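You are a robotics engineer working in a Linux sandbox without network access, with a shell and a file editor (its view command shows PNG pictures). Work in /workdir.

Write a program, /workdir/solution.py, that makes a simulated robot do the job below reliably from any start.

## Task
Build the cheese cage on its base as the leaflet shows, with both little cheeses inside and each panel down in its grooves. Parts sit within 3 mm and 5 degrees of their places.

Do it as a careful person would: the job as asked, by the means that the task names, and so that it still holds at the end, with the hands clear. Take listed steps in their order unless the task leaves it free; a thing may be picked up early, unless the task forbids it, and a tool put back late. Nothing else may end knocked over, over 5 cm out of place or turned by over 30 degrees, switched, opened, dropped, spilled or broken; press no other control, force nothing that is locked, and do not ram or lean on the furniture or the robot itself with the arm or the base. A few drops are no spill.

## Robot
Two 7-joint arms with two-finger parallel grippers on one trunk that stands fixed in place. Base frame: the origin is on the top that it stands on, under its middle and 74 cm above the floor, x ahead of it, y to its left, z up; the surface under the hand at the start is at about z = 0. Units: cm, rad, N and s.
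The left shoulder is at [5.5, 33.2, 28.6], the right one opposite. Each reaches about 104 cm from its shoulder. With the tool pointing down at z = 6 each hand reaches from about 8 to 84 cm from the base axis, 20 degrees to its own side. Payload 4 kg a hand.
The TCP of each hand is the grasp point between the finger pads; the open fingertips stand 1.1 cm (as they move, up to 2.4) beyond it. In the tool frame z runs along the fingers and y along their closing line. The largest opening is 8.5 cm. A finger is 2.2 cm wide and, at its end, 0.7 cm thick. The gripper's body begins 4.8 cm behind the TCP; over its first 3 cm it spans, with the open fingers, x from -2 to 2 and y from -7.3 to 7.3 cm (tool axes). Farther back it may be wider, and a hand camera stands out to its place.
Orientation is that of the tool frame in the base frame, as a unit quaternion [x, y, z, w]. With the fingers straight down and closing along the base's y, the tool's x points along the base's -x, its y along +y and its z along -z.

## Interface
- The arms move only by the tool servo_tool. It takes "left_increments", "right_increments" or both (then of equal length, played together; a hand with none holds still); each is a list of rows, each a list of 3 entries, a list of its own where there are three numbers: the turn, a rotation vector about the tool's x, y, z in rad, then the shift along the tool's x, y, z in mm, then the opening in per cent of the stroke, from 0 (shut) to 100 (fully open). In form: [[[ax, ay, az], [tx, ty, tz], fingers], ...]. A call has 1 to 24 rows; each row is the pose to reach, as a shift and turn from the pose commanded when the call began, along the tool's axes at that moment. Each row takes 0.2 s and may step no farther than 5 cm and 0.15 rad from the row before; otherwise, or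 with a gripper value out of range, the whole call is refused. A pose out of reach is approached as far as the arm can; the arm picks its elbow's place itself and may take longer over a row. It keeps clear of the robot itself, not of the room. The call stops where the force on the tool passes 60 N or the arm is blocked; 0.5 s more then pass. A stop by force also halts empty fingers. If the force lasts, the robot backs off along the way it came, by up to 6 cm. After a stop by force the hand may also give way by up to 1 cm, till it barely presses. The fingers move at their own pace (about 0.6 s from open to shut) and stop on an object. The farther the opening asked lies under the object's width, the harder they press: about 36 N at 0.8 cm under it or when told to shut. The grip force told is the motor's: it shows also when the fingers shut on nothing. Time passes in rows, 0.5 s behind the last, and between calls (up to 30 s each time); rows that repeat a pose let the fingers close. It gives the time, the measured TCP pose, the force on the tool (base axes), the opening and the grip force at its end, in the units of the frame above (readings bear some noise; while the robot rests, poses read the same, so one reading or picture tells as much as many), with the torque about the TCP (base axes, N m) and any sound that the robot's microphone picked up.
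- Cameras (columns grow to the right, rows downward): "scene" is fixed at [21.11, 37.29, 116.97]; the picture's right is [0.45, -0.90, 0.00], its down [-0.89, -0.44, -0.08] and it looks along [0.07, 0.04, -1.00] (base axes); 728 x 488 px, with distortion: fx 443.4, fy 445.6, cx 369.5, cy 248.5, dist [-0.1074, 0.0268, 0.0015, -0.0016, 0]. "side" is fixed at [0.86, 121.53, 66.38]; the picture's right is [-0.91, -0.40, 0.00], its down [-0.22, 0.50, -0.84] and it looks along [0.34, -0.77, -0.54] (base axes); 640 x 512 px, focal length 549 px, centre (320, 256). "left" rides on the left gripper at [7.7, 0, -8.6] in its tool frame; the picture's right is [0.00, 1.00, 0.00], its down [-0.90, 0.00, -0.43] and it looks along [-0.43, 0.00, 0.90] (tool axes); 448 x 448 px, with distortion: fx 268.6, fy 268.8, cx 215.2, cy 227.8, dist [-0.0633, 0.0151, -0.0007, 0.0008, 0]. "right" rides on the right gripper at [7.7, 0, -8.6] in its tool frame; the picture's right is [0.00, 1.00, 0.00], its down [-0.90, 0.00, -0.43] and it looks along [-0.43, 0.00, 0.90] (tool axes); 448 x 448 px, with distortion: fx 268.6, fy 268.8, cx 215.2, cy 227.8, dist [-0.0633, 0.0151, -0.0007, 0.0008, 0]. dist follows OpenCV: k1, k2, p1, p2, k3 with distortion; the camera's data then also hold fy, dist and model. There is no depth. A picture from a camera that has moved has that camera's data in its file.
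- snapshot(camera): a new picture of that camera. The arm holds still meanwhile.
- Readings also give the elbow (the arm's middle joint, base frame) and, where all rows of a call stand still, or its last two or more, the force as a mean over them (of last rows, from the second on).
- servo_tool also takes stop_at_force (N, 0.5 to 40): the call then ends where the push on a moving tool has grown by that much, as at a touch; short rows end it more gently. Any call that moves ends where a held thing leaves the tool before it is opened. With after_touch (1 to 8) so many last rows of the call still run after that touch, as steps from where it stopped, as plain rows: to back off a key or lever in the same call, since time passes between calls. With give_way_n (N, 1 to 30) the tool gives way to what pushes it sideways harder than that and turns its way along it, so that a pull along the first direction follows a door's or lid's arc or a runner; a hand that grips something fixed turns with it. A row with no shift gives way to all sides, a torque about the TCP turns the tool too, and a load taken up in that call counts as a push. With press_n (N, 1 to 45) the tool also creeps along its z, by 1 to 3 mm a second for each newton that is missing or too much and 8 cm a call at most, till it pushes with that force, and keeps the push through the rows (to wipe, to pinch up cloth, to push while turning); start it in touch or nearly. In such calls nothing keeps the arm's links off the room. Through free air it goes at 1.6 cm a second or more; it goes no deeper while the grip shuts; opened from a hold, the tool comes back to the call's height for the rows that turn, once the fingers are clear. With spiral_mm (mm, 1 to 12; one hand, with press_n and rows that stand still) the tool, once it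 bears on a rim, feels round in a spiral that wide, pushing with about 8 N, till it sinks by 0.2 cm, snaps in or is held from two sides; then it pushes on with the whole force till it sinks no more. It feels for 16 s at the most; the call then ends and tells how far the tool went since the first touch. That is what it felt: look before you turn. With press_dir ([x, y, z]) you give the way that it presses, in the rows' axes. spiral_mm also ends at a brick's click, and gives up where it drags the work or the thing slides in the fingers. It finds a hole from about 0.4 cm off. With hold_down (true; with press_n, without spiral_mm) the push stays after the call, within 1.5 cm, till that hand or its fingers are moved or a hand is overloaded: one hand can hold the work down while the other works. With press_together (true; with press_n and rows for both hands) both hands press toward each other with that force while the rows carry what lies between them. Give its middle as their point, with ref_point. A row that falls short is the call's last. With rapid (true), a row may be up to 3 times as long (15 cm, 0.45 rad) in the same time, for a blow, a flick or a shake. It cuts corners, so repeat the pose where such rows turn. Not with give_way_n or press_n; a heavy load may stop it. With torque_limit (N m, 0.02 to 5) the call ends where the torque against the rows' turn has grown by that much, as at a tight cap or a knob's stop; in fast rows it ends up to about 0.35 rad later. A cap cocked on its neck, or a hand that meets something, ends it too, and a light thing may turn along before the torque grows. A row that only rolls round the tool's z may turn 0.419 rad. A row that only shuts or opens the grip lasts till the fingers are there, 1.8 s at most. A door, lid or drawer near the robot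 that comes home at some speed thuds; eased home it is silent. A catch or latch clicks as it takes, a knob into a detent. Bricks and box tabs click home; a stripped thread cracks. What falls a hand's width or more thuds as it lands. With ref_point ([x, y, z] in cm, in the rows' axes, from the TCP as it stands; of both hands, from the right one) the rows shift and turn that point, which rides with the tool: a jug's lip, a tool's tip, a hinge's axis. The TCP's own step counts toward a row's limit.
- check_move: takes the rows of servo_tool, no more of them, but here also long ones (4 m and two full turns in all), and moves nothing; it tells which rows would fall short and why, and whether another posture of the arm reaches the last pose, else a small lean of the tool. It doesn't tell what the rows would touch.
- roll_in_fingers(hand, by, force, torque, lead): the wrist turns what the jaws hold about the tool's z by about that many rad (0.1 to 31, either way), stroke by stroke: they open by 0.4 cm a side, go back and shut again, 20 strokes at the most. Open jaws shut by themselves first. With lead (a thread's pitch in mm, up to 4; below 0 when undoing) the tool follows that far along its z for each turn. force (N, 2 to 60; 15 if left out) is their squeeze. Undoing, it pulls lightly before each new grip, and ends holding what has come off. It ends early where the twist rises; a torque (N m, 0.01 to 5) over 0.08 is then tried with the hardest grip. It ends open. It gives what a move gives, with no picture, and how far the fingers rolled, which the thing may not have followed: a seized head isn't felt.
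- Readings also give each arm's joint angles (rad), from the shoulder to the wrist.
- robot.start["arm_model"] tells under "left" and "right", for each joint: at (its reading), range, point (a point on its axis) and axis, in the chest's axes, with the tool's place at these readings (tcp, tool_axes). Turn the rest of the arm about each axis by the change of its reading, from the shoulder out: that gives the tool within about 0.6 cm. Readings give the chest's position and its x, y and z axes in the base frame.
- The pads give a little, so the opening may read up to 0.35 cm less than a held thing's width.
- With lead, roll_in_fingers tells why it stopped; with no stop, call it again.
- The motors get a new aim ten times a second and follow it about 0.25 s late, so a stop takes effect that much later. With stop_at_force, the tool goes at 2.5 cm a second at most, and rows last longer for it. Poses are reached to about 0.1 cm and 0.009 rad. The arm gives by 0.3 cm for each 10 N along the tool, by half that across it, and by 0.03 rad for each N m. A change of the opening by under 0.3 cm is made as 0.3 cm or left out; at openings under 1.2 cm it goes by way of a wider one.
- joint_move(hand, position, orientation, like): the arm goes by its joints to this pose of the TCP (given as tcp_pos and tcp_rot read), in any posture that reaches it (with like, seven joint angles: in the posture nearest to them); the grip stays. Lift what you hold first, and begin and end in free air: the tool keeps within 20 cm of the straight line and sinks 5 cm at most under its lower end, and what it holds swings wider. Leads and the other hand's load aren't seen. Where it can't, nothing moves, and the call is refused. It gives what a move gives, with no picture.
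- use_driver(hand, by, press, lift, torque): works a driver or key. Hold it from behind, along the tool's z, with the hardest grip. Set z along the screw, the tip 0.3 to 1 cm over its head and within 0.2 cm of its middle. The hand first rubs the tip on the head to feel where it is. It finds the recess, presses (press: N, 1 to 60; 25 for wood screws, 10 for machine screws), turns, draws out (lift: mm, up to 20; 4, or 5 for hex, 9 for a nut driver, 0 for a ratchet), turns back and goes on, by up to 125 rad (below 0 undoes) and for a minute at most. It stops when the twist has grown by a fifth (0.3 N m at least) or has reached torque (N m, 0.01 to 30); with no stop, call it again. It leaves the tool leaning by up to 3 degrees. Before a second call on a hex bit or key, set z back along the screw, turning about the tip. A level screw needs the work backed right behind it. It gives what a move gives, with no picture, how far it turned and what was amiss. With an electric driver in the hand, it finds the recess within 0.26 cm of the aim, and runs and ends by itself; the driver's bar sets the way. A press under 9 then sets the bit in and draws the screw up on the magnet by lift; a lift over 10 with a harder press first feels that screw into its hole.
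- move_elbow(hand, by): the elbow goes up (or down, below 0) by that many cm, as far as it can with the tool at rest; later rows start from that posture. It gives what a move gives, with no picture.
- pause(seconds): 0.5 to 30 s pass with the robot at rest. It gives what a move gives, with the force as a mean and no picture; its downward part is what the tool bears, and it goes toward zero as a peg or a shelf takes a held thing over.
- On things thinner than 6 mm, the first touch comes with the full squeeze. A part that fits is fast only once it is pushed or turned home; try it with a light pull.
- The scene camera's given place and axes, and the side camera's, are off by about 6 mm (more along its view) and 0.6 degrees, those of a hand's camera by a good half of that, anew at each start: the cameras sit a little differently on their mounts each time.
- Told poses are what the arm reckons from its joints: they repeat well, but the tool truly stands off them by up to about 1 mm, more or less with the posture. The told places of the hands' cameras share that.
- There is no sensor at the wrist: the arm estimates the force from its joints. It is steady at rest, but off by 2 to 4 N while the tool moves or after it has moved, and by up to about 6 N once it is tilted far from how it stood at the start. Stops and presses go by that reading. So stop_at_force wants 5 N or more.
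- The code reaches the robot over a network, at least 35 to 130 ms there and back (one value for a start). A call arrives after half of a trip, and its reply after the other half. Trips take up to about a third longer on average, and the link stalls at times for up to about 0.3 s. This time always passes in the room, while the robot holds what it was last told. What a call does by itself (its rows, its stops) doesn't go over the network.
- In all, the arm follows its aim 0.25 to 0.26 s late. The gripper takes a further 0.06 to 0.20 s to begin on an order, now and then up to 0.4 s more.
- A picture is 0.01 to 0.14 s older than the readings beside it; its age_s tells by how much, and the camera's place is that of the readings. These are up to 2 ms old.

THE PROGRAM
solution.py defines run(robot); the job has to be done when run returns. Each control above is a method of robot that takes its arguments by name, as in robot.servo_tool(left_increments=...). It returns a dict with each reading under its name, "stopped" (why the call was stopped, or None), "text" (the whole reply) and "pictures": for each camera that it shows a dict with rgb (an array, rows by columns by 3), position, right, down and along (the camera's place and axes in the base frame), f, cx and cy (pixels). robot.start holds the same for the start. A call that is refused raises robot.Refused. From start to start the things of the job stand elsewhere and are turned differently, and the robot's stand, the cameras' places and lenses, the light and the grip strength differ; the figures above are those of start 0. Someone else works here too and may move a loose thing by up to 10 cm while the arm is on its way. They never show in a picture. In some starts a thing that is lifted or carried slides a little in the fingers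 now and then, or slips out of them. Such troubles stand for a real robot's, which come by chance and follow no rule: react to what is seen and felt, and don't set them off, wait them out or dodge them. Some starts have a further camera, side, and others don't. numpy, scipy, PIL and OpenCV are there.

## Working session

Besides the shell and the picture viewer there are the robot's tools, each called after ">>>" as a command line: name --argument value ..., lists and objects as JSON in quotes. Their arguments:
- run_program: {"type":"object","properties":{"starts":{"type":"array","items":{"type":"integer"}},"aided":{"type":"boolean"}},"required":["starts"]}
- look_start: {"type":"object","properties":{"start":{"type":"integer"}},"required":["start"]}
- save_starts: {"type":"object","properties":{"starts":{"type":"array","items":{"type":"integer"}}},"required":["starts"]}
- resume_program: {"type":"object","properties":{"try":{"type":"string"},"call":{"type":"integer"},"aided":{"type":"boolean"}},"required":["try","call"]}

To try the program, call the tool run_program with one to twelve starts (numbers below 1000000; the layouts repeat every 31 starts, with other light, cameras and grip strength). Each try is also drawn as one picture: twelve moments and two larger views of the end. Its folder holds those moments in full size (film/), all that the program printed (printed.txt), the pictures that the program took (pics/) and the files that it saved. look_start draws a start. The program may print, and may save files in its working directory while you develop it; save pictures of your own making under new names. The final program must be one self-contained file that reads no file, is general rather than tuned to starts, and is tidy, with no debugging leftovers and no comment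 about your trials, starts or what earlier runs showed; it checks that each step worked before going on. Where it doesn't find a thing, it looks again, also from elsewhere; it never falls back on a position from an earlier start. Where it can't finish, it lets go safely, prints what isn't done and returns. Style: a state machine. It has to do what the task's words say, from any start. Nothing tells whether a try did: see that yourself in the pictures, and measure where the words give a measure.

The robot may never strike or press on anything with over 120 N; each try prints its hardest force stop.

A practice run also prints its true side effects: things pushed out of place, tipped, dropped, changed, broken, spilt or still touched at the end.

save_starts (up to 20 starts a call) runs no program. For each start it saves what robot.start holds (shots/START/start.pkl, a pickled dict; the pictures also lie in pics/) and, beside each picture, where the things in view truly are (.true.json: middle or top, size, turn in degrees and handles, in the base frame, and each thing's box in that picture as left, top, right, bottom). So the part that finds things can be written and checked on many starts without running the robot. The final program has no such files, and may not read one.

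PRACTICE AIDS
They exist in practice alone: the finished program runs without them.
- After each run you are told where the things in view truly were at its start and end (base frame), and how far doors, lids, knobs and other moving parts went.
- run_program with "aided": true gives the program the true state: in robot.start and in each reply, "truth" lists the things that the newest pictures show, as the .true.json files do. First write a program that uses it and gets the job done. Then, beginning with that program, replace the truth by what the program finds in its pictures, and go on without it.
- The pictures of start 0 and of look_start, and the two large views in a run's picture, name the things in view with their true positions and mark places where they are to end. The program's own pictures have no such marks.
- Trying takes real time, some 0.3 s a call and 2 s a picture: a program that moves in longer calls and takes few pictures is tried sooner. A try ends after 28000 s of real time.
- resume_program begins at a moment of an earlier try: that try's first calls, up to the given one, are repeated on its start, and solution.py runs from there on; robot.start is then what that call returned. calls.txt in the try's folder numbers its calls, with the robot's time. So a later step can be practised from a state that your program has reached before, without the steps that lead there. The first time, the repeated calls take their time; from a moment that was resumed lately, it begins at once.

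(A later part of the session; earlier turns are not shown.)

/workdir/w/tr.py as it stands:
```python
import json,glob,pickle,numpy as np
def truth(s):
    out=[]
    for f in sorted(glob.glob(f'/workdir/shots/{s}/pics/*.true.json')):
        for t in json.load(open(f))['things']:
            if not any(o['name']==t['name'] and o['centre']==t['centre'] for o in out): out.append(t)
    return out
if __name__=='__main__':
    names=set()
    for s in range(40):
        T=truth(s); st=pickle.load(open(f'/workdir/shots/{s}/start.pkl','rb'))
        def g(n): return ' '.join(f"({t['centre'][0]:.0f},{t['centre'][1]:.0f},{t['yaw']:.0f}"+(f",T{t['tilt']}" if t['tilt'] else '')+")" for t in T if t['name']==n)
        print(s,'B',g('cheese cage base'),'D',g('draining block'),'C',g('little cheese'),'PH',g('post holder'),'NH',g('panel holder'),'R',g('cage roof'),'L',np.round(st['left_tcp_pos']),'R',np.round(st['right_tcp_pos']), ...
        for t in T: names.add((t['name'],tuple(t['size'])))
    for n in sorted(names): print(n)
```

```bash
cd /workdir/w; cat src/70_job.py
```

```text
# ----------------------------------------------------------------------------- the job

CARRY_HEIGHT = 15.5
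STAND_OFF = 9.0
HOVER = 2.8
NUDGES = [(0, 0), (0, 0), (0.15, 0), (-0.15, 0), (0, 0.15), (0, -0.15)]
# Where the hands look from: the arm's turn outward and the wrist's bend; the second set is for a second look.
OUTLOOKS = [[(1.25, 1.55), (0.8, 1.0), (0.2, 1.6), (0.0, 1.0), (-0.8, 1.55), (-0.65, 0.9)],
            [(1.6, 1.25), (0.7, 1.4), (0.4, 1.15), (-0.3, 1.3), (-0.3, 0.8), (-1.1, 1.3)]]


class Kind:
    """How one kind of part is held and where it goes.

    width: what the jaws shut on; depth: how far below the part's top the fingertips reach;
    yaws, leans: the tool's turns about the part's axis and about the closing line that may be used;
    turns: the part's own turns that look alike; engage: how far it sinks into its place.
    """

    def __init__(self, name, shape, width, depth, spare, yaws, leans, turns, engage, places):
        self.name, self.shape, self.width, self.depth, self.spare = name, shape, width, depth, spare
        self.yaws, self.leans, self.turns, self.engage = yaws, leans, turns, engage
        self.places = places

    def grips(self):
        """Tool poses in the part's frame, their leans, and the middles of the pads' hold with z down."""
        yaw, lean = (grid.ravel() for grid in np.meshgrid(self.yaws, self.leans))
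        across = 0.5 * np.sin(lean)
        inset = min(self.depth * 0.6, 1.8) * np.cos(lean)
        lowest = inset * np.cos(lean) + (1.1 - np.abs(across)) * np.abs(np.sin(lean))
        height = self.shape.corners[:, 2].max() - self.depth + lowest
        anchor = np.c_[-across, 0 * lean, tip_reach(self.width) - inset]
        pivots = turn(Z, yaw) @ shift(np.outer(height, Z)) @ POINT_DOWN
        return pivots @ turn(Y, lean) @ shift(-anchor), lean, pivots


def leans(most, step=0.15):
    return np.arange(-most, most + 0.01, step)


KINDS = [
    Kind("draining block", BLOCK, 5.85, 1.2, 2.0, HALVES, leans(0.75), HALVES, 0.5, [shift(0, 0, BASE_TOP)]),
    Kind("cheese", CHEESE, 4.8, 1.45, 2.2, ALL_ROUND, leans(1.2, 0.2), ALL_ROUND, 0.8,
         [shift(x, 0, BASE_TOP + DISH_FLOOR) for x in (DISH_X, -DISH_X)]),
    Kind("post", POST, 2.6, 3.7, 1.5, QUARTERS, leans(0.75), [0], TENON,
         [standing(a * SOCKET[0], b * SOCKET[1], yaw, BASE_TOP)
          for (a, b), yaw in zip(((-1, -1), (1, -1), (1, 1), (-1, 1)), QUARTERS)]),
    Kind("long panel", LONG_PANEL, 0.6, 2.6, 1.5, HALVES, leans(0.9), HALVES, POST_TOP,
         [shift(0, y, BASE_TOP) for y in (SOCKET[1], -SOCKET[1])]),
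    Kind("short panel", SHORT_PANEL, 0.6, 2.6, 1.5, HALVES, leans(0.9), HALVES, POST_TOP,
         [standing(x, 0, math.pi / 2, BASE_TOP) for x in (SOCKET[0], -SOCKET[0])]),
    Kind("roof", ROOF, 2.6, 2.0, 2.5, ALL_ROUND, leans(0.6), HALVES, ROOF_RIM,
         [shift(0, 0, BASE_TOP + POST_TOP - ROOF_RIM)]),
]


def raised(poses, height):
    return shift(np.multiply.outer(height, Z)) @ poses


class Plan:
    """Which hand takes which part, in which grip, from where (carrier, pose on it) to which place."""

    def __init__(self, cost, hand, kind, part, grip, pivot, place, seat):
        self.cost, self.hand, self.kind, self.part = cost, hand, kind, part
        self.grip, self.pivot, self.place, self.seat = grip, pivot, place, seat
        self.origin = None


def pick_run(part, grips):
    """The tool's poses for taking the part: standing off, gripping, lifted."""
    at = part.pose @ grips
    lift = CARRY_HEIGHT - move(part.pose, part.shape.corners)[:, 2].min()
    return np.stack([at @ shift(-STAND_OFF * Z), at, raised(at, max(lift, 3))], -3)


def place_run(kind, seats, grips):
    """The tool's poses for putting a part on a seat (given in the base frame): lifted, down."""
    at = seats @ grips
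    return np.stack([raised(at, CARRY_HEIGHT - seats[..., 2, 3] - kind.shape.corners[:, 2].min()), at], -3)


class Job:
    """The state machine. Each state is a method that does a step, checks it and returns the next state."""

    def __init__(self, robot):
        self.room = Room(robot)
        self.lost = kit()
        self.base = next(group[0] for group in self.lost if group[0].shape is BASE)
        self.filled = {}
        self.plan = self.hand = self.gauged_by = None
        self.calibrated, self.inspected = set(), {}
        self.views, self.overviews = [], []
        self.troubles = self.misses = 0

    def run(self):
        state = self.survey
        while state:
            log(f"[{state.__name__}]", self.plan.kind.name if self.plan else "")
            try:
                state = state()
            except Trouble as trouble:
                print(f"{state.__name__}: {trouble}")
                self.troubles += 1
                state = self.recover if self.troubles < 4 else None

    # -- helpers

    @property
    def things(self):
        return self.room.things

    def lose(self, thing):
        """Forgets where the thing is, and so all that it carries."""
        group = group_of(thing, self.things)
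        self.room.things = [other for other in self.things if other not in group]
        thing.hand_to(None)
        thing.pivot = np.eye(4)
        self.lost.append(group)
        self.inspected.pop(thing, None)
        if thing is self.base:
            self.gauged_by = None

    def outward(self, hand, azimuth, bend=None, roll=0.0):
        angles = tucked(azimuth * np.sign(hand.chain.shoulder[1]) * hand.chain.signs[0], roll)
        angles[5] = bend or angles[5]
        return angles

    def park(self, hand):
        goal = self.outward(hand, 1.75, roll=np.clip(hand.angles[6], -2.5, 2.5))
        if np.abs(goal - hand.angles).max() > 0.4:
            hand.travel(goal)

    def rise(self, hand, height):
        if hand.pose[2, 3] < height:
            hand.slide(raised(hand.aim, height - hand.aim[2, 3]))

    def look_round(self, outlooks):
        """Takes pictures of the whole table from high up, with one hand after the other."""
        for hand in sorted(self.room.hands, key=lambda hand: hand is not self.hand):
            self.park(hand)
        self.overviews.append(self.room.overview())
        for hand in self.room.hands:
            for azimuth, bend in outlooks:
                hand.travel(self.outward(hand, azimuth, bend))
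                self.views.append(hand.look())
                if hand.load:
                    self.views[-1].blockers.append(Thing("load", hand.load.shape, hand.load.pose))
            self.overviews.append(self.room.overview())
            self.park(hand)
        for hand in set(self.room.hands) - self.calibrated:
            share = find_seat([view for view in self.views if view.mount is hand.mount])
            log("  seat", hand.side, share)
            if share > 0.6:
                self.calibrated.add(hand)
        for mount in [hand.mount for hand in self.room.hands] + [self.room.scene_mount]:
            mount.learn_hue([view for view in self.views + self.overviews if view.mount is mount])
        return Chart(self.views, self.overviews)

    def view_of(self, hand, subjects, target, yaws, distances, pitches=np.arange(-0.3, 0.5, 0.15), then=None):
        """Goes where the hand's camera shows the subjects well and takes a picture; None if it can't."""
        posture = self.room.viewpoint(hand, subjects, facing(hand, target, yaws, pitches, distances), then=then)
        if posture is None:
            return None
        hand.travel(posture)
        return hand.look()

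    def rate(self, hand, runs, kind, opening, ignore):
        """The costs of going through each of the runs of poses, and the postures for them."""
        _, first, index = np.unique(runs.round(3).reshape(len(runs), -1) + 0.0, axis=0,
                                    return_index=True, return_inverse=True)
        runs = runs[first]
        cost = np.max([self.room.crowding(runs, hand_balls(width), ignore).max(-1)
                       for width in (kind.width, opening)], axis=0)
        angles, clear = np.zeros(runs.shape[:2] + (7,)), np.isfinite(cost)
        if clear.any():
            angles[clear], strain = self.room.postures(hand, runs[clear], aside=True)
            cost[clear] += strain
        return cost[index.ravel()], angles[index.ravel()]

    def plans(self, kind, parts, places):
        """The best way for each hand to put each of the parts in one of the places."""
        grips, lean, pivots = kind.grips()
        seats = np.array([kind.places[place] @ turn(Z, angle) for place in places for angle in kind.turns])
        runs = place_run(kind, self.base.pose @ seats[:, None], grips[None]).reshape(-1, 2, 4, 4)
        for hand in self.room.hands:
            put, put_angles = self.rate(hand, runs, kind, kind.width + 1, parts)
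            put, put_angles = put.reshape(len(seats), -1), put_angles[:, 0].reshape(len(seats), -1, 7)
            for part in parts:
                take, angles = self.rate(hand, pick_run(part, grips), kind, kind.width + kind.spare, [part])
                cost = take + put + 2 * lean ** 2 + 0.1 * np.abs(put_angles - angles[:, 2]).max(-1)
                cost += 0.06 * np.abs(angles[:, 0] - hand.angles).max(-1) + 0.7 * (hand is not self.hand)
                cost -= 0.5 * (self.inspected.get(part) is hand)
                s, g = np.unravel_index(cost.argmin(), cost.shape)
                if np.isfinite(cost[s, g]):
                    yield Plan(cost[s, g], hand, kind, part, grips[g], pivots[g], places[s // len(kind.turns)], seats[s])

    def reach(self, run):
        """Goes to the first pose of a run, in a posture that suits all of it."""
        angles, cost = self.room.postures(self.hand, run[None], self.hand.width)
        if not np.isfinite(cost[0]):
            raise Trouble(f"the {self.hand.side} hand can't reach there")
        self.hand.travel(angles[0, 0])
        self.hand.slide(run[0])

    def settle(self, goal, point):
        """Corrects the aim until a point that rides with the tool truly is where the goal has it."""
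        for _ in range(4):
            miss = move(goal, point) - move(self.hand.pose, point)
            if length(miss[:2]) < 0.04:
                break
            self.hand.follow([shift(0.8 * miss) @ self.hand.aim])

    def holds(self):
        """Whether the fingers stand as far apart as the part is wide."""
        return -min(0.65, self.plan.kind.width / 2) < self.hand.width - self.plan.kind.width < 0.35

    def keep_hold(self):
        if not self.holds():
            raise Trouble(f"the {self.plan.kind.name} has left the fingers")

    def sight_part(self, reach, swing):
        """Measures the part to be taken, and its holder. Tells how far it is from where it was thought to be."""
        part, view = self.plan.part, self.hand.look()
        before, holder = part.pose, part.carrier or part
        share, count = locate(view, holder, self.things, reach, swing)
        log("  sight", (share, count))
        if count > 10 and share < 0.42:
            self.lose(holder)
            raise Trouble(f"the {holder.name} is not where it was")
        if part.carrier:
            share, count = agreement(fit([(part, (0.2, 0.05, 0, 0, 0, 0.02))], [(view, part)], self.things))
            log("  part", (share, count))
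        log("  at", where(part), "off", apart(part.shape, before, part.pose))
        return apart(part.shape, before, part.pose)

    def sight_load(self, view):
        """Measures the part in the fingers. Tells how far it has slid there."""
        part = self.plan.part
        self.keep_hold()
        before = part.local
        share = measure_held(view, part, self.things)
        log("  held", self.hand.width, share, unscrew(inverse(inverse(self.plan.grip) @ part.pivot) @ part.local @ part.pivot)[[0, 2, 4, 5]],
            "slid", apart(part.shape, before, part.local))
        return apart(part.shape, before, part.local)

    # -- states

    def survey(self):
        """Finds what is lost, checks that the rest is still in its place, and notes the clutter."""
        if self.hand is None:
            for hand in self.room.hands:
                self.rise(hand, 42)
        self.views, self.overviews = [], []
        for outlooks in OUTLOOKS:
            chart = self.look_round(outlooks)
            for thing in [thing for thing in self.things if thing.carrier is None]:
                was = thing.local
                share = chart.match(thing, was, self.things)
                log("  still", thing.name, share, length(thing.local[:3, 3] - was[:3, 3]))
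                if share < 0.55:
                    self.lose(thing)
                elif length(thing.local[:3, 3] - was[:3, 3]) < 1:
                    thing.local = was
            for group in sorted(self.lost, key=lambda group: FINDING_ORDER.index(group[0].shape)):
                if chart.find(group, self.things):
                    self.lost.remove(group)
                    self.things.extend(group)
            self.room.note_clutter(chart)
            if not self.lost:
                break
        if self.base not in self.things:
            raise Trouble("the base is not to be seen")
        return self.carry if self.hand and self.hand.load else self.choose

    def choose(self):
        """Plans the next step of the leaflet."""
        for kind in KINDS:
            places = [place for place in range(len(kind.places)) if (kind, place) not in self.filled]
            if places:
                break
        else:
            return self.finish
        parts = [part for part in self.things if part.shape is kind.shape and part not in self.filled.values()]
        plans = list(self.plans(kind, parts, places))
        if not plans:
            raise Trouble(f"there is no way to put a {kind.name} in place")
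        self.plan = plan = min(plans, key=lambda plan: plan.cost)
        log("  plan", plan.hand.side, kind.name, where(plan.part), "cost", plan.cost, "lean", math.pi - tilt_of(plan.grip))
        self.hand, self.misses = plan.hand, 0
        self.park(self.room.other(plan.hand))
        if self.gauged_by is not plan.hand:
            return self.gauge
        if kind.shape is CHEESE and self.inspected.get(plan.part) is not plan.hand:
            return self.inspect
        return self.approach

    def gauge(self):
        """Measures the base with the hand that is to work on it."""
        view = self.view_of(self.hand, [self.base], self.base.middle + 3 * Z, ALL_ROUND, (24, 28, 32))
        before = self.base.local
        share, count = locate(view, self.base, self.things, 1.2, 0.06) if view else (0, 0)
        log("  gauged", (share, count), unscrew(inverse(before) @ self.base.local)[[0, 1, 5]])
        if share < 0.65:
            self.lose(self.base)
            raise Trouble("the base is not where it was")
        self.gauged_by = self.hand
        return self.carry if self.hand.load else self.choose

    def inspect(self):
        """Finds from two sides how a cheese lies: flat, on something or leaning on it."""
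        hand, part = self.hand, self.plan.part
        views, yaws = [], ALL_ROUND
        for _ in range(2):
            poses = facing(hand, part.middle, yaws, np.arange(-1.2, 0.7, 0.2), (17, 22, 28))
            eyes = (poses @ hand.mount.local)[:, :3, 3]
            sights = unit(eyes - part.middle)
            costs = 4 * (sights[:, 2] - 0.8) ** 2 + 0.06 * length(eyes - part.middle)
            for view in views:
                costs += 6 * np.maximum(sights @ unit(view.eye - part.middle) - 0.6, 0)
            posture = self.room.viewpoint(hand, [part], poses, costs)
            if posture is None:
                raise Trouble("the cheese can't be seen from near by")
            hand.travel(posture)
            views.append(hand.look())
        share = lie_of_cheese(views, part, self.things)
        log("  cheese", share, where(part))
        if share < 0.42:
            self.lose(part)
            raise Trouble("the cheese is not where it was")
        self.inspected[part] = hand
        return self.choose

    def approach(self):
        """Stands off the part and measures it."""
        self.hand.opening = OPEN
        self.reach(pick_run(self.plan.part, self.plan.grip))
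        return self.choose if self.sight_part(1.5, 0.1) > 1.0 else self.grasp

    def grasp(self):
        plan, hand, part, kind = self.plan, self.hand, self.plan.part, self.plan.kind
        at = part.pose @ plan.grip
        hand.opening = min(kind.width + kind.spare, OPEN)
        if not (hand.slide(at @ shift(0, 0, -kind.depth - 1.5), step=2) and hand.slide(at, step=0.5, stop_at_force=10)):
            raise Trouble(f"the fingers met something at the {kind.name}: {hand.stopped}")
        self.settle(at, np.zeros(3))
        if self.sight_part(0.6, 0.04) > 0.5:
            hand.slide(at @ shift(0, 0, -kind.depth - 1.5), step=1)
            return self.choose
        hand.set_fingers(0)
        log("  shut", hand.width, hand.force, hand.stopped)
        if not self.holds():
            raise Trouble(f"the fingers missed the {kind.name}")
        plan.origin = part.carrier, part.local
        off = unscrew(inverse(plan.pivot) @ plan.grip @ inverse(hand.pose) @ part.pose @ plan.pivot)
        part.carrier, part.pivot = hand, plan.pivot
        part.local = inverse(plan.grip) @ plan.pivot @ screw(off * (1, 0, 1, 0, 1, 0)) @ inverse(plan.pivot)
        return self.lift

    def lift(self):
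        hand, part = self.hand, self.plan.part
        height = CARRY_HEIGHT - move(part.pose, part.shape.corners)[:, 2].min()
        if hand.slide(raised(hand.aim, 2.5), step=0.6):
            hand.slide(raised(hand.aim, max(height - 2.5, 0)), step=2.5)
        log("  lifted", hand.width, hand.force, hand.stopped)
        self.sight_load(hand.look())
        return self.carry

    def carry(self):
        plan, part = self.plan, self.plan.part
        self.reach(place_run(plan.kind, self.base.pose @ plan.seat, inverse(part.local)))
        self.keep_hold()
        return self.align

    def align(self):
        """Just over the place, measures the part in the fingers and the base under it."""
        plan, hand, part, kind, base = self.plan, self.hand, self.plan.part, self.plan.kind, self.base
        for _ in range(3):
            hover = raised(base.pose @ plan.seat, kind.engage + HOVER)
            hand.slide(hover @ inverse(part.local), step=1.5)
            view, before = hand.look(), base.local
            self.sight_load(view)
            pairs = [(view, thing) for thing in group_of(base, self.things)]
            share, count = agreement(fit([(base, (0.1, 0.1, 0, 0, 0, 0.01))], pairs, self.things, (4, 3, 2)))
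            if count > 40 and share < 0.6:
                base.local = before
                share, count = locate(view, base, self.things, 1.5, 0.1)
            log("  base", (share, count), unscrew(inverse(before) @ base.local)[[0, 1, 5]])
            if count > 40 and share < 0.45:
                self.lose(base)
                raise Trouble("the base is not where it was")
            if count <= 40:
                self.gauged_by = None
            if apart(kind.shape, raised(base.pose @ plan.seat, kind.engage + HOVER), part.pose) < 0.7:
                break
        return self.insert

    def insert(self):
        """Lowers the part gently until it rests; takes it up again if that is too high."""
        plan, hand, part, kind = self.plan, self.hand, self.plan.part, self.plan.kind
        nudge = NUDGES[self.misses % len(NUDGES)]
        goal = self.base.pose @ shift(*nudge, 0) @ plan.seat @ inverse(part.local)
        foot = move(part.local, kind.shape.corners[:, 2].min() * Z)

        def lower(height, step):
            return hand.slide(raised(hand.aim, goal[2, 3] + height - hand.aim[2, 3]), step, stop_at_force=7)

        if hand.slide(raised(goal, kind.engage + 0.5), step=0.6, stop_at_force=7):
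            self.settle(raised(goal, kind.engage + 0.5), foot)
            if kind.engage < 2 or (lower(kind.engage - 0.7, 0.12) and self.sight_load(hand.look()) < 0.35
                                   and lower(0.4, 0.5)):
                lower(-0.6, 0.11)
        log("  down", move(hand.pose, foot) - move(goal, foot), hand.force, bool(hand.stopped), hand.width)
        self.keep_hold()
        if hand.pose[2, 3] - goal[2, 3] < 0.3:
            return self.release
        self.misses += 1
        if self.misses > 2 * len(NUDGES):
            raise Trouble(f"the {kind.name} won't go down")
        hand.slide(raised(hand.aim, goal[2, 3] + kind.engage + HOVER - hand.aim[2, 3]), step=1)
        if self.misses % 3 == 1 and kind.engage > 1.5:
            return self.witness
        return self.align if self.gauged_by else self.gauge

    def witness(self):
        """The other hand looks from the side how a tall part hangs in the fingers."""
        part, other = self.plan.part, self.room.other(self.hand)
        poses = facing(other, part.middle, ALL_ROUND, np.arange(-1.0, 0.7, 0.2), (28, 36, 46, 58))
        sights = (poses @ other.mount.local)[:, :3, 3] - part.middle
        costs = 0.04 * length(sights) + 5 * (1 - np.abs(unit(sights) @ self.hand.pose[:3, 1]))
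        posture = self.room.viewpoint(other, [part], poses, costs)
        if posture is not None:
            other.travel(posture)
            view, before = other.look(), part.local
            search(view, [part], self.things, spread_out(x=(0.6, 0.3), z=(1.8, 0.3), turn_y=(0.45, 0.025)))
            share, count = agreement(fit([(part, (0.3, 0.2, 0.3, 0.003, 0.1, 0.003))], [(view, part)], self.things))
            moved = unscrew(inverse(before @ part.pivot) @ part.local @ part.pivot)
            log("  witness", (share, count), moved)
            trust = share > 0.6 and count > 15
            part.local = before @ part.pivot @ screw(trust * moved * (1, 0, 1, 0, 1, 0)) @ inverse(part.pivot)
            if trust:
                own, play = self.hand.look(), (0.3, 0, 0.3, 0, 0.004, 0)
                search(own, [part], self.things, spread_out(x=(0.5, 0.1), z=(0.5, 0.1)))
                fit([(part, play)], [(own, part)], self.things, (4, 3, 2))
            self.park(other)
        return self.align if self.gauged_by else self.gauge

    def release(self):
        plan, hand, part, kind = self.plan, self.hand, self.plan.part, self.plan.kind
        hand.set_fingers(kind.width + 1)
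        part.carrier, part.local, part.pivot = self.base, plan.seat, np.eye(4)
        self.filled[kind, plan.place], self.troubles = part, 0
        hand.slide(raised(hand.aim, kind.depth + 1), step=1)
        hand.opening = OPEN
        hand.slide(raised(hand.aim, 5))
        return self.verify

    def verify(self):
        plan, hand, part, base = self.plan, self.hand, self.plan.part, self.base
        view = self.view_of(hand, [base, part], base.middle + 3 * Z, ALL_ROUND, (24, 28, 32))
        base_before = base.local
        seen = agreement(fit([(base, ON_TABLE)], [(view, base)], self.things))
        share = agreement(fit([(part, (0.08, 0.08, 0.03, 0.004, 0.004, 0.02))], [(view, part)], self.things))
        log("  verify", share, unscrew(inverse(plan.seat) @ part.local), "base", seen,
            unscrew(inverse(base_before) @ base.local)[[0, 1, 5]],
            *[agreement([Trace(view, other, self.things).measure(2)]) for other in self.filled.values()])
        return self.choose

    def recover(self):
        """Gets the hand clear after a trouble, and looks at everything afresh."""
        hand = self.hand
        if hand and hand.load and not self.holds():
            part = hand.load
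            (part.carrier, part.local), part.pivot = self.plan.origin, np.eye(4)
            log("DROPPED", part.name); self.troubles += 1.5
        if hand and hand.load:
            self.rise(hand, hand.pose[2, 3] + CARRY_HEIGHT - move(hand.load.pose, hand.load.shape.corners)[:, 2].min())
        elif hand:
            hand.set_fingers(min(hand.width + 1, OPEN))
            hand.slide(hand.aim @ shift(0, 0, -4), step=1)
            hand.opening = OPEN
            self.rise(hand, 18)
        return self.survey if self.lost else self.carry if hand and hand.load else self.choose

    def finish(self):
        for hand in sorted(self.room.hands, key=lambda hand: hand is not self.hand):
            self.park(hand)


def run(robot):
    Job(robot).run()
```

```bash
cd /workdir/w; cat exp4.py; echo ------; cat dev.py; echo ------; cat mk.py ed.py; ls; ls ../runs
```

```text
# ---- dev only: keep all views, compare with the truth in aided runs
import pickle, time
_look = Hand.look
KEEP = []
NAMES = {'cheese cage base': BASE, 'grooved post': POST, 'draining block': BLOCK, 'little cheese': CHEESE, 'long gauze panel': LONG_PANEL, 'short gauze panel': SHORT_PANEL, 'cage roof': ROOF, 'post holder': POST_HOLDER, 'panel holder': PANEL_HOLDER}
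class Spy:
    def __init__(self, robot):
        self.r = robot; self.start = robot.start; self.Refused = robot.Refused; self.job = None; self.n = 0; self.said = set()
    def final(self):
        base = [t for k in KEEP[::-1] for t in k['truth'] or [] if t['name'] == 'cheese cage base']
    def __getattr__(self, name):
        def call(**k):
            self.n += 1
            r = getattr(self.r, name)(**k)
            if r.get('stopped') and 'as much as was asked' not in r['stopped']: print('   !! call', self.n, name, r['stopped'][:150])
            for line in r['text'].split('\n'):
                if 'sound' in line.lower() or 'thud' in line.lower(): print('   !! call', self.n, line[:150])
            if name == 'snapshot':
                job = self.job
                KEEP.append(dict(n=self.n, cam=k['camera'], pic=r['pictures'][k['camera']], truth=r.get('truth'), poses=[h.pose for h in job.room.hands], angles=[h.angles for h in job.room.hands],
                                 width=[h.width for h in job.room.hands], mounts=[(h.mount.local, h.mount.table_hue) for h in job.room.hands], things=[(t.name, [n for n in NAMES if NAMES[n] is t.shape][0], t.pose, t.carrier in job.room.hands) for t in job.things]))
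                for t in r.get('truth') or []:
                    mine = [o for o in job.things if o.shape is NAMES.get(t['name'])]
                    if mine:
                        o = min(mine, key=lambda o: length(o.middle - t['centre'])); e = np.array(t['centre']) - o.middle
                        key = (t['name'], tuple(t['centre']))
                        if (length(e) > 1.5 or (o.carrier in job.room.hands and length(e) > 0.4)) and key not in self.said:
                            self.said.add(key); print('   ?? call', self.n, t['name'], t['centre'], t['yaw'], t['tilt'], 'err', e, 'HELD' if o.carrier in job.room.hands else '')
            return r
        return call
_log = log
def log(*a):
    if a[0].startswith('['): a = a + ('call %d' % SPY.n,)
    _log(*a)
def run(robot):
    global SPY
    SPY = spy = Spy(robot); spy.job = job = Job(spy); t = time.process_time()
    try: job.run()
    except Exception:
        import traceback; OUT.append('CRASH ' + ' / '.join(l.strip() for l in traceback.format_exc().split('\n')[-5:] if '^' not in l)); OUT.append('  ' + traceback.format_exc())
    finally:
        spy.final()
        pickle.dump(dict(start=dict(robot.start), shots=KEEP), open('out.pkl', 'wb'))
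        text = '\n'.join(OUT); open('log.txt', 'w').write(text)
        _print('placed', len(job.filled), 'misses', sum(l.startswith('[insert]') for l in OUT) - sum(l.startswith('[release]') for l in OUT), 'slips', ' '.join(l.split()[-1] for l in OUT if l.startswith('  held') and float(l.split()[-1]) > .3), 'cpu %.0f' % (time.process_time() - t), '|', ' | '.join(l.strip()[:110] for l in OUT if not l.startswith(('[', '  ')) or l.startswith('   ') and not (l.startswith('   ??') and 'HELD' in l))[:600])
import sys, builtins
OUT = []; _print = builtins.print
def print(*a): OUT.append(' '.join(str(x) for x in a))
------
"""offline helpers"""
import sys,glob,json,pickle,os,types,numpy as np,cv2,math
sys.path.insert(0,'/workdir/w')
from mont import mont,load
from tr import truth
np.set_printoptions(precision=3,suppress=True,linewidth=170)
def source(pat='[0-8]*.py'): return ''.join(open(f).read() for f in sorted(glob.glob('/workdir/w/src/'+pat)))
def module():
    open('/workdir/w/cc.py','w').write(source()); import importlib, cc; return cc
def true_things(C,T):
    S={'cheese cage base':(C.BASE,1.55),'grooved post':(C.POST,4.15),'draining block':(C.BLOCK,.9),'little cheese':(C.CHEESE,1.05),'long gauze panel':(C.LONG_PANEL,4.95),'short gauze panel':(C.SHORT_PANEL,4.95),'cage roof':(C.ROOF,2.65),'post holder':(C.POST_HOLDER,1.2),'panel holder':(C.PANEL_HOLDER,1.1)}
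    out=[]
    for t in T:
        if t['name'] in S:
            s,z=S[t['name']]; c=t['centre']; out.append(C.Thing(t['name'],s,C.standing(c[0],c[1],math.radians(t['yaw']),(c[2]-z if c[2]-z>.3 else 0))))
    return out
def layout_truth(s):
    """truth of a layout, gathered over all saved starts with it"""
    out=[]
    for d in glob.glob('/workdir/shots/*'):
        k=int(os.path.basename(d))
        if k%31==s%31:
            for t in truth(k):
                if not any(o['name']==t['name'] and np.linalg.norm(np.subtract(o['centre'],t['centre']))<1 for o in out): out.append(t)
    for holder,kids,z in (('post holder','grooved post',1.2),('panel holder','gauze panel',1.1)):
        k=[t for t in out if kids in t['name']]
        if not any(t['name']==holder for t in out) and len(k)==4:
            c=np.mean([t['centre'] for t in k],0); out.append(dict(name=holder,centre=[c[0],c[1],z],yaw=k[0]['yaw'],tilt=0))
    return out
def surveys():
    return sorted(glob.glob('/workdir/runs/01[01]_start*/out.pkl'),key=lambda p:int(p.split('start')[1].split('/')[0]))
def survey_truth(d):
    out=[]
    for s in d['shots']:
        for t in s['truth'] or []:
            if not any(o['name']==t['name'] and np.linalg.norm(np.subtract(o['centre'],t['centre']))<1 for o in out): out.append(t)
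    for holder,kids,z in (('post holder','grooved post',1.2),('panel holder','gauze panel',1.1)):
        k=[t for t in out if kids in t['name']]
        if not any(t['name']==holder for t in out) and len(k)==4:
            c=np.mean([t['centre'] for t in k],0); out.append(dict(name=holder,centre=[c[0],c[1],z],yaw=k[0]['yaw'],tilt=0))
    return out
def survey_views(C,d,cams=('scene','left','right')):
    mounts=dict(mounts_of(C,d),scene=C.Mount(C.told_pose(d['start']['pictures']['scene']))); V=[]
    chains=[C.Chain(d['start']['arm_model'][h],d['start']['chest position']) for h in ('left','right')]
    for s in d['shots']:
        if s['cam'] not in cams: continue
        k={'left':0,'right':1}.get(s['cam'])
        bl=[] if k is None else [C.Thing('g',C.hand_shape(8.5),s['poses'][k])]
        balls=[C.MAST]
        for j,ch in enumerate(chains):
            *links,tool=ch.balls(s['angles'][j]); balls+=links+[ch.column]+([] if j==k else [C.carry_balls(tool,C.hand_balls(8.5))])
        bl.append(C.Balls(np.vstack(balls)))
        v=C.View(s['pic'],np.eye(4) if k is None else s['poses'][k],mounts[s['cam']],bl); v.cam=s['cam']; v.shot=s; V.append(v)
    for c,m in mounts.items():
        vs=[v for v in V if v.cam==c]
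        if vs: m.learn_hue(vs)
    return V,mounts
def shots(run):
    return pickle.load(open(f'/workdir/runs/{run}/out.pkl','rb'))
def NAMES(C): return {'cheese cage base': C.BASE, 'grooved post': C.POST, 'draining block': C.BLOCK, 'little cheese': C.CHEESE, 'long gauze panel': C.LONG_PANEL, 'short gauze panel': C.SHORT_PANEL, 'cage roof': C.ROOF, 'post holder': C.POST_HOLDER, 'panel holder': C.PANEL_HOLDER}
def mounts_of(C,d):
    """finger-calibrated mounts of a recorded run"""
    if 'M' not in d:
        d['M']={}
        for k,cam in enumerate(('left','right')):
            st=d['start']; p=C.shift(st[cam+'_tcp_pos']); p[:3,:3]=C.Rotation.from_quat(st[cam+'_tcp_rot']).as_matrix()
            m=C.Mount(np.linalg.inv(p)@C.told_pose(st['pictures'][cam])); m.first=m.local
            V=[C.View(s['pic'],s['poses'][k],m,[C.Thing('g',C.hand_shape(8.5),s['poses'][k])]) for s in d['shots'] if s['cam']==cam][:6]
            if V: m.share=C.find_seat(V); m.learn_hue(V)
            d['M'][cam]=m
    return d['M']
def replay(C,d,n):
    """view and believed things at the snapshot with call number >= n"""
    s=next(s for s in d['shots'] if s['n']>=n and s['cam']!='scene'); k={'left':0,'right':1}.get(s['cam'])
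    v=C.View(s['pic'],s['poses'][k],mounts_of(C,d)[s['cam']],[C.Thing('g',C.hand_shape(round(s['width'][k],1)),s['poses'][k])]); v.shot=s; v.tool=s['poses'][k]; v.width=s['width'][k]
    T=[]
    for name,kind,pose,held in s['things']:
        t=C.Thing(name,NAMES(C)[kind],pose); t.held=held; t.kind=kind; T.append(t)
    return v,T
def true_of(v,t):
    c=[o for o in v.shot['truth'] or [] if o['name']==t.kind]
    return min(c,key=lambda o:np.linalg.norm(t.middle-o['centre'])) if c else None
------
from dev import *
open('/workdir/solution.py','w').write(source()+open(sys.argv[1]).read())
def sub(f,a,b):
    f=[p for p in __import__('glob').glob('/workdir/w/src/'+f+'*')][0]
    s=open(f).read(); assert s.count(a)==1,(f,s.count(a),a); open(f,'w').write(s.replace(a,b))
def cut(f,start,end,new):
    """replace from start up to (not including) end"""
    f=[p for p in __import__('glob').glob('/workdir/w/src/'+f+'*')][0]
    s=open(f).read(); assert s.count(start)==1,(f,s.count(start),start); i=s.index(start); j=s.index(end,i+1) if end else len(s); open(f,'w').write(s[:i]+new+s[j:])
a.png
b.png
cc.py
col.py
dev.py
dims.py
ed.py
exp1.py
exp2.py
exp3.py
exp4.py
exp_common.py
fing.pkl
fing2.pkl
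fing3.pkl
kin.py
lib0.py
m0.png
m1.png
m2.png
m3.png
m4.png
mk.py
mkexp.py
mont.py
o1.txt
o2.txt
rect.py
show.py
src
t1.py
t10.py
t11.py
t12.py
t13.py
t14.py
t15.py
t16.py
t17.py
t18.py
t19.py
t2.py
t20.py
t21.py
t22.py
t3.py
t4.py
t5.py
t6.py
t7.py
t8.py
t9.py
tr.py
undef.py
003_start2
004_start2
005_start2
006_start2
007_start2
008_start2
008_start33
009_start2
010_start93
010_start94
011_start100
011_start105
011_start112
011_start117
011_start120
011_start121
011_start123
011_start97
011_start98
011_start99
012_start124
012_start128
013_start124
013_start125
013_start126
013_start128
014_start124
015_start124
015_start125
015_start128
```

```bash
cd /workdir/runs; grep -v "options" 015_start128/log.txt | cut -c1-170 | head -330 | awk '{printf "%s%s", $0, (substr($0,1,1)=="[") ? " " : "\n"}' | cut -c1-200 | sed -n 1,200p
```

```text
[survey]  call 0   seat right 0.94
  seat left 1.00
  find roof 0.72+0.79 [15.19 14.65  2.65] 9 t0
  find draining block 0.68+0.71 [16.44 -4.85  0.9 ] 176 t0
  find base 0.78+0.96 0.56+0.38 [43.5  -2.89  1.29] 108 t0
  find post holder 0.79+0.76 0.79+0.87 [ 19.26 -18.13   1.19] -27 t0
  find panel holder 0.77+0.80 0.77+0.43 0.77+0.68 0.77+0.47 [66.07 -5.38  1.09] 91 t0
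  find cheese 0.54+0.78 0.50+0.89 [83.16  4.73  1.05] 0 t0
  find cheese 0.54+0.78 [ 83.36 -13.64   1.05] -0 t0
[choose]  call 37   plan right draining block [16.44 -4.85  0.9 ] 176 t0 cost 1.10 lean 0.15
[gauge] draining block call 38   gauged (0.94 239) [0.   0.13 0.  ]
[choose] draining block call 41   plan right draining block [16.44 -4.85  0.9 ] 176 t0 cost 0.32 lean 0.15
[approach] draining block call 42   sight (0.84 268)
  at [16.32 -4.95  0.9 ] 176 t0 off 0.15
[grasp] draining block call 45   sight (0.91 367)
  at [16.29 -4.95  0.9 ] 176 t0 off 0.03
  shut 5.80 [ 1.   1.  -1.1] None
[lift] draining block call 49   lifted 5.80 [ 0.4  0.9 -4.1] None
  held 5.80 0.91 [-0.02  0.01 -0.    0.  ] slid 0.07
[carry] draining block call 52 [align] draining block call 54   held 5.80 0.91 [-0.01  0.01  0.    0.01] slid 0.04
  base (0.92 252) [-0.01 -0.03  0.  ]
[insert] draining block call 56   down [-0.05  0.05  0.  ] [ 0.5  1.  -2.8] True 5.80
[release] draining block call 62 [verify] draining block call 65   verify (0.94 221) [ 0.04  0.02  0.01  0.   -0.   -0.  ] base (0.94 321) [-0.02 -0.02  0.  ] (0.94 221)
[choose] draining block call 67   plan right cheese [ 83.36 -13.64   1.05] -0 t0 cost 0.84 lean 0.40
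[inspect] cheese call 68   cheese 0.76 [ 83.01 -14.05   1.56] -1 t15
[choose] cheese call 75   plan right cheese [ 83.01 -14.05   1.56] -1 t15 cost 0.32 lean 0.40
[approach] cheese call 76   sight (0.57 87)
  at [ 83.03 -14.05   1.56] -1 t15 off 0.02
[grasp] cheese call 79   sight (0.77 130)
  at [ 83.03 -14.08   1.55] -1 t15 off 0.04
  shut 4.56 [-0.2  4.7 -1.6] None
[lift] cheese call 83   lifted 4.56 [ 1.   2.6 -1.6] None
  held 4.56 0.81 [ 0.   -0.02 -0.    0.  ] slid 0.03
[carry] cheese call 86 [align] cheese call 88   held 4.48 0.79 [0.03 0.05 0.   0.  ] slid 0.09
  base (0.83 357) [0.04 0.02 0.  ]
[insert] cheese call 90   down [-0.    0.02 -0.03] [ 1.2  2.8 -2.6] True 4.48
[release] cheese call 93 [verify] cheese call 96   verify (0.68 78) [ 0.06  0.03  0.   -0.    0.    0.  ] base (0.98 263) [-0.01 -0.02 -0.  ] (0.96 209) (0.69 78)
[choose] cheese call 98   plan right cheese [83.16  4.73  1.05] 0 t0 cost 1.81 lean 0.60
[inspect] cheese call 99   cheese 0.91 [83.38  4.74  1.01] 60 t1
[choose] cheese call 106   plan right cheese [83.38  4.74  1.01] 60 t1 cost 1.35 lean 0.60
[approach] cheese call 107   sight (0.87 86)
  at [83.35  4.76  1.01] 60 t1 off 0.03
[grasp] cheese call 112   sight (0.71 128)
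  at [83.39  4.77  1.01] 60 t1 off 0.05
  shut 4.52 [2.2 4.2 0.7] None
[lift] cheese call 116   lifted 4.52 [ 1.2  3.9 -3.9] None
  held 4.52 0.81 [0.04 0.16 0.01 0.  ] slid 0.15
[carry] cheese call 119 [align] cheese call 121   held 4.52 0.75 [-0.08 -0.09  0.12  0.  ] slid 0.52
  base (0.90 482) [ 0. -0. -0.]
[insert] cheese call 123   down [-0.03  0.03  0.31] [ 3.3  1.9 -1.7] True 4.52
[align] cheese call 127   held 4.52 0.80 [-0.06 -0.16  0.12  0.  ] slid 0.07
  base (0.84 538) [-0.01  0.02 -0.  ]
[insert] cheese call 129   down [ 0.03 -0.04  0.19] [ 2.   2.  -3.1] True 4.52
[release] cheese call 131 [verify] cheese call 134   verify (0.61 76) [-0.02 -0.    0.   -0.   -0.   -0.  ] base (0.98 261) [0.03 0.02 0.  ] (0.87 194) (0.84 77) (0.62 76)
[choose] cheese call 136   plan right post [ 27.25 -22.28   6.54] -27 t0 cost 0.37 lean 0.30
[approach] post call 137   sight (0.88 361)
  part (0.75 59)
  at [ 27.19 -22.34   6.54] -28 t0 off 0.09
[grasp] post call 140   sight (0.88 416)
  part (0.85 101)
  at [ 27.2  -22.32   6.54] -28 t0 off 0.03
  shut 2.60 [ 0.6  0.3 -1. ] None
[lift] post call 144   lifted 2.60 [ 2.2  4.  -2.7] None
  held 2.60 0.93 [-0.02  0.06 -0.    0.  ] slid 0.09
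[carry] post call 147 [align] post call 149   held 2.60 0.97 [-0.05  0.1   0.   -0.  ] slid 0.05
  base (0.80 286) [ 0.   -0.02 -0.  ]
[insert] post call 151   down [ 0.02 -0.02 -0.1 ] [-0.7  2.4  0.9] True 2.60
[release] post call 157 [verify] post call 160   verify (0.89 161) [-0.    0.02 -0.01 -0.   -0.   -0.  ] base (0.98 227) [-0.05 -0.02  0.  ] (0.89 198) (0.67 80) (0.76 73) (0.89 161)
[choose] post call 162   plan right post [ 21.9  -19.56   6.54] -27 t0 cost 0.83 lean 0.45
[approach] post call 163   sight (0.94 393)
  part (0.92 136)
  at [ 21.86 -19.6    6.54] -27 t0 off 0.05
[grasp] post call 166   sight (0.92 437)
  part (0.90 222)
  at [ 21.87 -19.62   6.54] -28 t0 off 0.04
  shut 2.60 [ 1.4  1.5 -1.3] None
[lift] post call 170   lifted 2.60 [ 1.2  1.  -3.6] None
  held 2.60 0.87 [ 0.01 -0.01 -0.    0.  ] slid 0.02
[carry] post call 173 [align] post call 175   held 2.60 0.90 [-0.    0.01 -0.    0.  ] slid 0.02
  base (0.79 451) [0.   0.03 0.  ]
[insert] post call 177   down [ 0.01 -0.02 -0.  ] [-0.3 -1.1  0.3] True 2.60
[release] post call 181 [verify] post call 184   verify (0.87 147) [-0.03 -0.   -0.   -0.   -0.    0.01] base (0.93 236) [ 0.05 -0.04 -0.  ] (0.92 176) (0.89 54) (0.82 47) (0.84 154) (0.87 147)
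[choose] post call 186   plan left post [ 11.23 -14.06   6.54] -28 t0 cost 1.03 lean 0.00
[gauge] post call 188   gauged (0.91 767) [-0.09 -0.01 -0.  ]
[choose] post call 192   plan left post [ 11.23 -14.06   6.54] -28 t0 cost 0.22 lean 0.00
[approach] post call 192   sight (0.92 267)
  part (0.92 89)
  at [ 11.23 -14.14   6.54] -28 t0 off 0.09
[grasp] post call 195   sight (0.92 383)
  part (0.94 154)
  at [ 11.25 -14.14   6.54] -27 t0 off 0.03
  shut 2.60 [ 0.8  1.2 -1.7] None
[lift] post call 199   lifted 2.60 [ 0.1  1.8 -2.2] None
  held 2.60 0.98 [ 0.01  0.35  0.02 -0.  ] slid 0.42
[carry] post call 202 [align] post call 204   held 2.60 0.97 [-0.    0.64  0.03 -0.  ] slid 0.30
  base (0.86 849) [-0. -0.  0.]
[insert] post call 206   down [-0.02 -0.01  0.02] [-1.  -0.5  0.5] True 2.60
[release] post call 208 [verify] post call 211   verify (0.92 102) [-0.   -0.01 -0.   -0.   -0.    0.  ] base (0.99 132) [ 0.05 -0.   -0.01] (0.96 176) (0.86 57) (0.82 56) (0.88 107) (0.90 68) (0.92 1
[choose] post call 213   plan left post [ 16.52 -16.87   6.54] -27 t0 cost 0.38 lean 0.15
[approach] post call 213   sight (0.97 304)
  part (0.93 104)
  at [ 16.55 -16.87   6.54] -27 t0 off 0.03
[grasp] post call 216   sight (0.96 477)
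  part (0.94 191)
  at [ 16.55 -16.82   6.54] -28 t0 off 0.05
  shut 2.60 [ 1.5  1.6 -1.5] None
[lift] post call 224   lifted 2.60 [ 1.  -1.1 -2.5] None
  held 2.60 0.94 [ 0.07 -0.04  0.01  0.  ] slid 0.14
[carry] post call 227 [align] post call 229   held 2.60 0.91 [0.07 0.28 0.03 0.  ] slid 0.35
  base (0.90 788) [ 0.01 -0.    0.  ]
[insert] post call 231   down [ 0.03 -0.07  0.02] [-1.   0.9 11.2] False 2.60
[release] post call 234 [verify] post call 237   verify (0.93 125) [ 0.01 -0.06  0.    0.   -0.   -0.  ] base (0.98 159) [-0.07  0.06 -0.  ] (0.85 156) (0.92 38) (0.85 54) (0.93 103) (0.92 70) (0.92 1
[choose] post call 239   plan left long panel [68.27 -5.34  5.6 ] 91 t0 cost 1.03 lean 0.45
[approach] long panel call 239   sight (0.96 435)
  part (0.92 107)
  at [68.18 -5.36  5.6 ] 91 t0 off 0.11
[grasp] long panel call 242   sight (0.90 455)
  part (0.77 140)
  at [68.18 -5.36  5.6 ] 91 t0 off 0.01
  shut 0.60 [ 0.8  1.5 -0.8] None
[lift] long panel call 246   lifted 0.60 [ 0.1  0.1 -2.3] None
  held 0.60 0.90 [ 0.05  0.04 -0.    0.  ] slid 0.04
[carry] long panel call 249 [align] long panel call 251   held 0.60 0.95 [ 0.06  0.07 -0.    0.  ] slid 0.03
  base (0.88 397) [ 0.03 -0.05  0.  ]
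[insert] long panel call 253   held 0.60 0.93 [ 0.06  0.09 -0.    0.  ] slid 0.05
  down [ 0.01 -0.03 -0.03] [ 0.1  0.3 -1.1] True 0.60
[release] long panel call 259 [verify] long panel call 262   verify (1.00 110) [-0.    0.04  0.    0.01  0.    0.  ] base (0.93 189) [ 0.02  0.   -0.  ] (0.78 181) (0.93 44) (0.86 58) (0.96 101) (0.97
[choose] long panel call 264   plan right long panel [72.59 -5.33  5.6 ] 91 t0 cost 1.83 lean 0.60
[gauge] long panel call 267   gauged (0.86 838) [0.01 0.01 0.  ]
[choose] long panel call 270   plan right long panel [72.59 -5.33  5.6 ] 91 t0 cost 1.09 lean 0.60
[approach] long panel call 270   sight (0.87 556)
  part (0.73 113)
  at [72.53 -5.23  5.6 ] 91 t0 off 0.14
[grasp] long panel call 273   sight (0.85 321)
  part (0.89 148)
  at [72.56 -5.14  5.6 ] 91 t0 off 0.10
  shut 0.60 [ 2.3  2.3 -1.7] None
[lift] long panel call 281   lifted 0.60 [ 3.5  2.6 -1. ] None
  held 0.60 0.78 [-0.11  0.04 -0.01  0.  ] slid 0.14
[carry] long panel call 284 [align] long panel call 286    ?? call 288 long gauze panel [48.6, -1.3, 19.7] 109.0 2 err [ 0.02 -0.08 -0.62] HELD
  held 0.60 0.80 [ 0.07  0.69 -0.03  0.  ] slid 0.79
  base (0.88 590) [ 0.03  0.01 -0.  ]
  held 0.60 0.82 [ 0.06  0.68 -0.03  0.  ] slid 0.03
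  base (0.86 577) [0.03 0.02 0.  ]
[insert] long panel call 290   held 0.60 0.82 [ 0.05  0.71 -0.03  0.  ] slid 0.04
  down [-0.02  0.08 -0.04] [ 4.2  0.8 -2. ] True 0.60
[release] long panel call 297 [verify] long panel call 300   verify (0.94 81) [ 0.   -0.01 -0.   -0.    0.    0.  ] base (0.91 162) [-0.   -0.03 -0.  ] (0.84 175) (0.92 38) (0.89 50) (0.85 93) (0.88 8
[choose] long panel call 302   plan right short panel [59.35 -5.42  5.6 ] 91 t0 cost 0.35 lean 0.15
[approach] short panel call 302   sight (0.90 320)
  part (0.81 78)
  at [59.36 -5.41  5.6 ] 90 t0 off 0.06
[grasp] short panel call 305   sight (0.88 333)
  part (0.84 135)
  at [59.34 -5.41  5.6 ] 91 t0 off 0.08
  shut 0.60 [0.8 2.3 1.4] None
[lift] short panel call 309   lifted 0.60 [-2.1 -0.3  0.3] None
  held 0.60 0.74 [0.04 0.21 0.01 0.  ] slid 0.20
[carry] short panel call 312 [align] short panel call 314   held 0.60 0.78 [0.03 0.21 0.01 0.  ] slid 0.01
  base (0.91 803) [0.   0.01 0.  ]
[insert] short panel call 316   held 0.60 0.78 [0.05 0.17 0.01 0.  ] slid 0.10
  down [ 0.01  0.01 -0.09] [0.  1.  0.9] True 0.60
[release] short panel call 321 [verify] short panel call 324   verify (0.48 51) [-0.    0.03 -0.   -0.    0.    0.  ] base (0.95 163) [-0.04  0.   -0.  ] (0.68 158) (0.75 38) (0.94 51) (0.77 73) (0.84
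[choose] short panel call 327   plan right short panel [63.72 -5.41  5.6 ] 91 t0 cost 0.24 lean 0.00
[approach] short panel call 327   sight (0.79 257)
  part (0.72 88)
  at [63.83 -5.33  5.6 ] 90 t0 off 0.16
[grasp] short panel call 330   sight (0.87 329)
  part (0.74 130)
  at [63.8  -5.26  5.6 ] 90 t0 off 0.08
  shut 0.60 [-0.1  0.   2.4] None
[lift] short panel call 334   lifted 0.60 [ 0.1  0.6 -1.6] None
   ?? call 337 short gauze panel [63.8, -5.4, 19.9] 90.0 0 err [ 0.01 -0.15 -0.56] HELD
  held 0.60 0.74 [-0.04  0.67  0.01  0.  ] slid 0.77
[carry] short panel call 337 [align] short panel call 339   held 0.60 0.65 [-0.01  0.66  0.01  0.  ] slid 0.05
  base (0.81 884) [ 0.01 -0.03  0.  ]
[insert] short panel call 341   held 0.60 0.62 [-0.    0.62  0.02  0.  ] slid 0.13
  down [-0.05 -0.04 -0.04] [-0.8  2.4  2. ] True 0.60
[release] short panel call 346 [verify] short panel call 349   verify (0.62 52) [ 0.   -0.02 -0.    0.    0.    0.  ] base (0.93 123) [-0.01 -0.02  0.  ] (0.74 129) (0.91 54) (0.95 39) (0.94 86) (0.89
[choose] short panel call 351   plan right roof [15.19 14.65  2.65] 9 t0 cost 0.11 lean 0.00
[approach] roof call 351   sight (0.95 209)
  at [15.06 14.79  2.65] 9 t0 off 0.22
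[grasp] roof call 355   sight (0.99 217)
  at [15.07 14.75  2.65] 9 t0 off 0.04
  shut 2.56 [ 0.3  1.6 -1.4] None
[lift] roof call 359   lifted 2.56 [ 0.7  2.  -3.8] None
  held 2.56 0.90 [ 0.02 -0.04  0.    0.  ] slid 0.06
[carry] roof call 362 [align] roof call 366   held 2.56 0.94 [ 0.01 -0.02  0.    0.  ] slid 0.02
  base (0.00 0) [0. 0. 0.]
[insert] roof call 368   down [ 0.01  0.02 -0.07] [-1.   0.7  0.7] True 2.56
[release] roof call 370 [verify] roof call 373   verify (0.95 253) [-0.01  0.06 -0.06  0.   -0.   -0.  ] base (1.00 90) [ 0.   -0.03  0.  ] (0.00 0) (0.00 0) (0.00 0) (0.00 0) (0.00 0) (0.00 0) (0.00 
[choose] roof call 375 [finish] roof call 375 
```

```bash
cd /workdir/runs; ls 015_start124 015_start124/film; tail -50 015_start124/log.txt | cut -c1-170; sed -n 140,160p 015_start124/calls.txt | cut -c1-200
```

```text
015_start124:
calls.txt
film
film.png
log.txt
out.pkl
pics
printed.txt
solution.py

015_start124/film:
00_0s.png
01_14s.png
02_32s.png
03_56s.png
04_73s.png
05_96s.png
06_113s.png
07_136s.png
08_162s.png
09_215s.png
10_256s.png
11_296s.png
[release] post call 138
[verify] post call 141
  verify (0.96 143) [ 0.   -0.01  0.01 -0.    0.   -0.  ] base (0.94 283) [ 0.02 -0.01 -0.  ] (0.97 183) (0.93 82) (0.82 50) (0.96 143)
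[choose] post call 143
  plan left post [19.08 67.64  6.54] -84 t0 cost 0.31 lean 0.00
[approach] post call 143
  sight (0.95 319)
  part (0.90 75)
  at [19.11 67.63  6.54] -84 t0 off 0.03
[grasp] post call 146
  sight (0.92 341)
  part (0.92 131)
  at [19.08 67.6   6.54] -84 t0 off 0.04
  shut 2.60 [ 1.   0.6 -0.9] None
[lift] post call 150
  lifted 2.60 [ 0.1  0.9 -1.7] None
  options (1.58 96)
  held 2.60 0.96 [-0.04 -0.03  0.01 -0.  ] slid 0.07
[carry] post call 153
   !! call 154 joint_move stopped (left hand): the held thing left the tool; the commanded pose is now the measured one
   !! call 154 heard: thud
carry: the left arm stopped (left hand): the held thing left the tool; the commanded pose is now the measured one
[recover] post call 154
DROPPED post
[choose] post call 156
  plan left post [19.08 67.6   6.54] -84 t0 cost 0.33 lean 0.00
[approach] post call 156
   ?? call 159 grooved post [32.0, 53.6, 5.9] -176.0 0 err [-2.19  5.11 -0.85] 
  sight (0.75 319)
  part (0.23 75)
  at [19.15 67.38  6.54] -84 t0 off 0.23
[grasp] post call 159
  sight (0.68 350)
  part (0.34 131)
  at [19.16 67.37  6.54] -84 t0 off 0.02
  shut 0.00 [ 0.8 -0.5 -0.5] None
grasp: the fingers missed the post
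[recover] post call 163
[choose] post call 166
  plan left post [19.16 67.37  6.54] -84 t0 cost 0.27 lean 0.00
[approach] post call 166
  sight (0.76 318)
  part (0.20 73)
  at [19.19 67.4   6.54] -84 t0 off 0.05
[grasp] post call 169
  sight (0.69 366)
  part (0.30 130)
  at [19.11 67.28  6.54] -84 t0 off 0.14
  shut 0.00 [ 0.2  0.6 -1.8] None
grasp: the fingers missed the post
140 245.0 s servo_tool
141 246.5 s servo_tool
142 247.7 s joint_move
143 247.8 s snapshot
144 251.0 s joint_move
145 251.8 s servo_tool
146 251.9 s snapshot
147 253.7 s servo_tool
148 256.4 s servo_tool
149 256.5 s snapshot
150 257.9 s servo_tool
151 259.5 s servo_tool
152 261.2 s servo_tool
153 261.4 s snapshot
154 265.6 s joint_move
155 266.8 s servo_tool
156 268.4 s servo_tool
157 272.4 s joint_move
158 274.1 s servo_tool
159 274.1 s snapshot
160 275.9 s servo_tool
```

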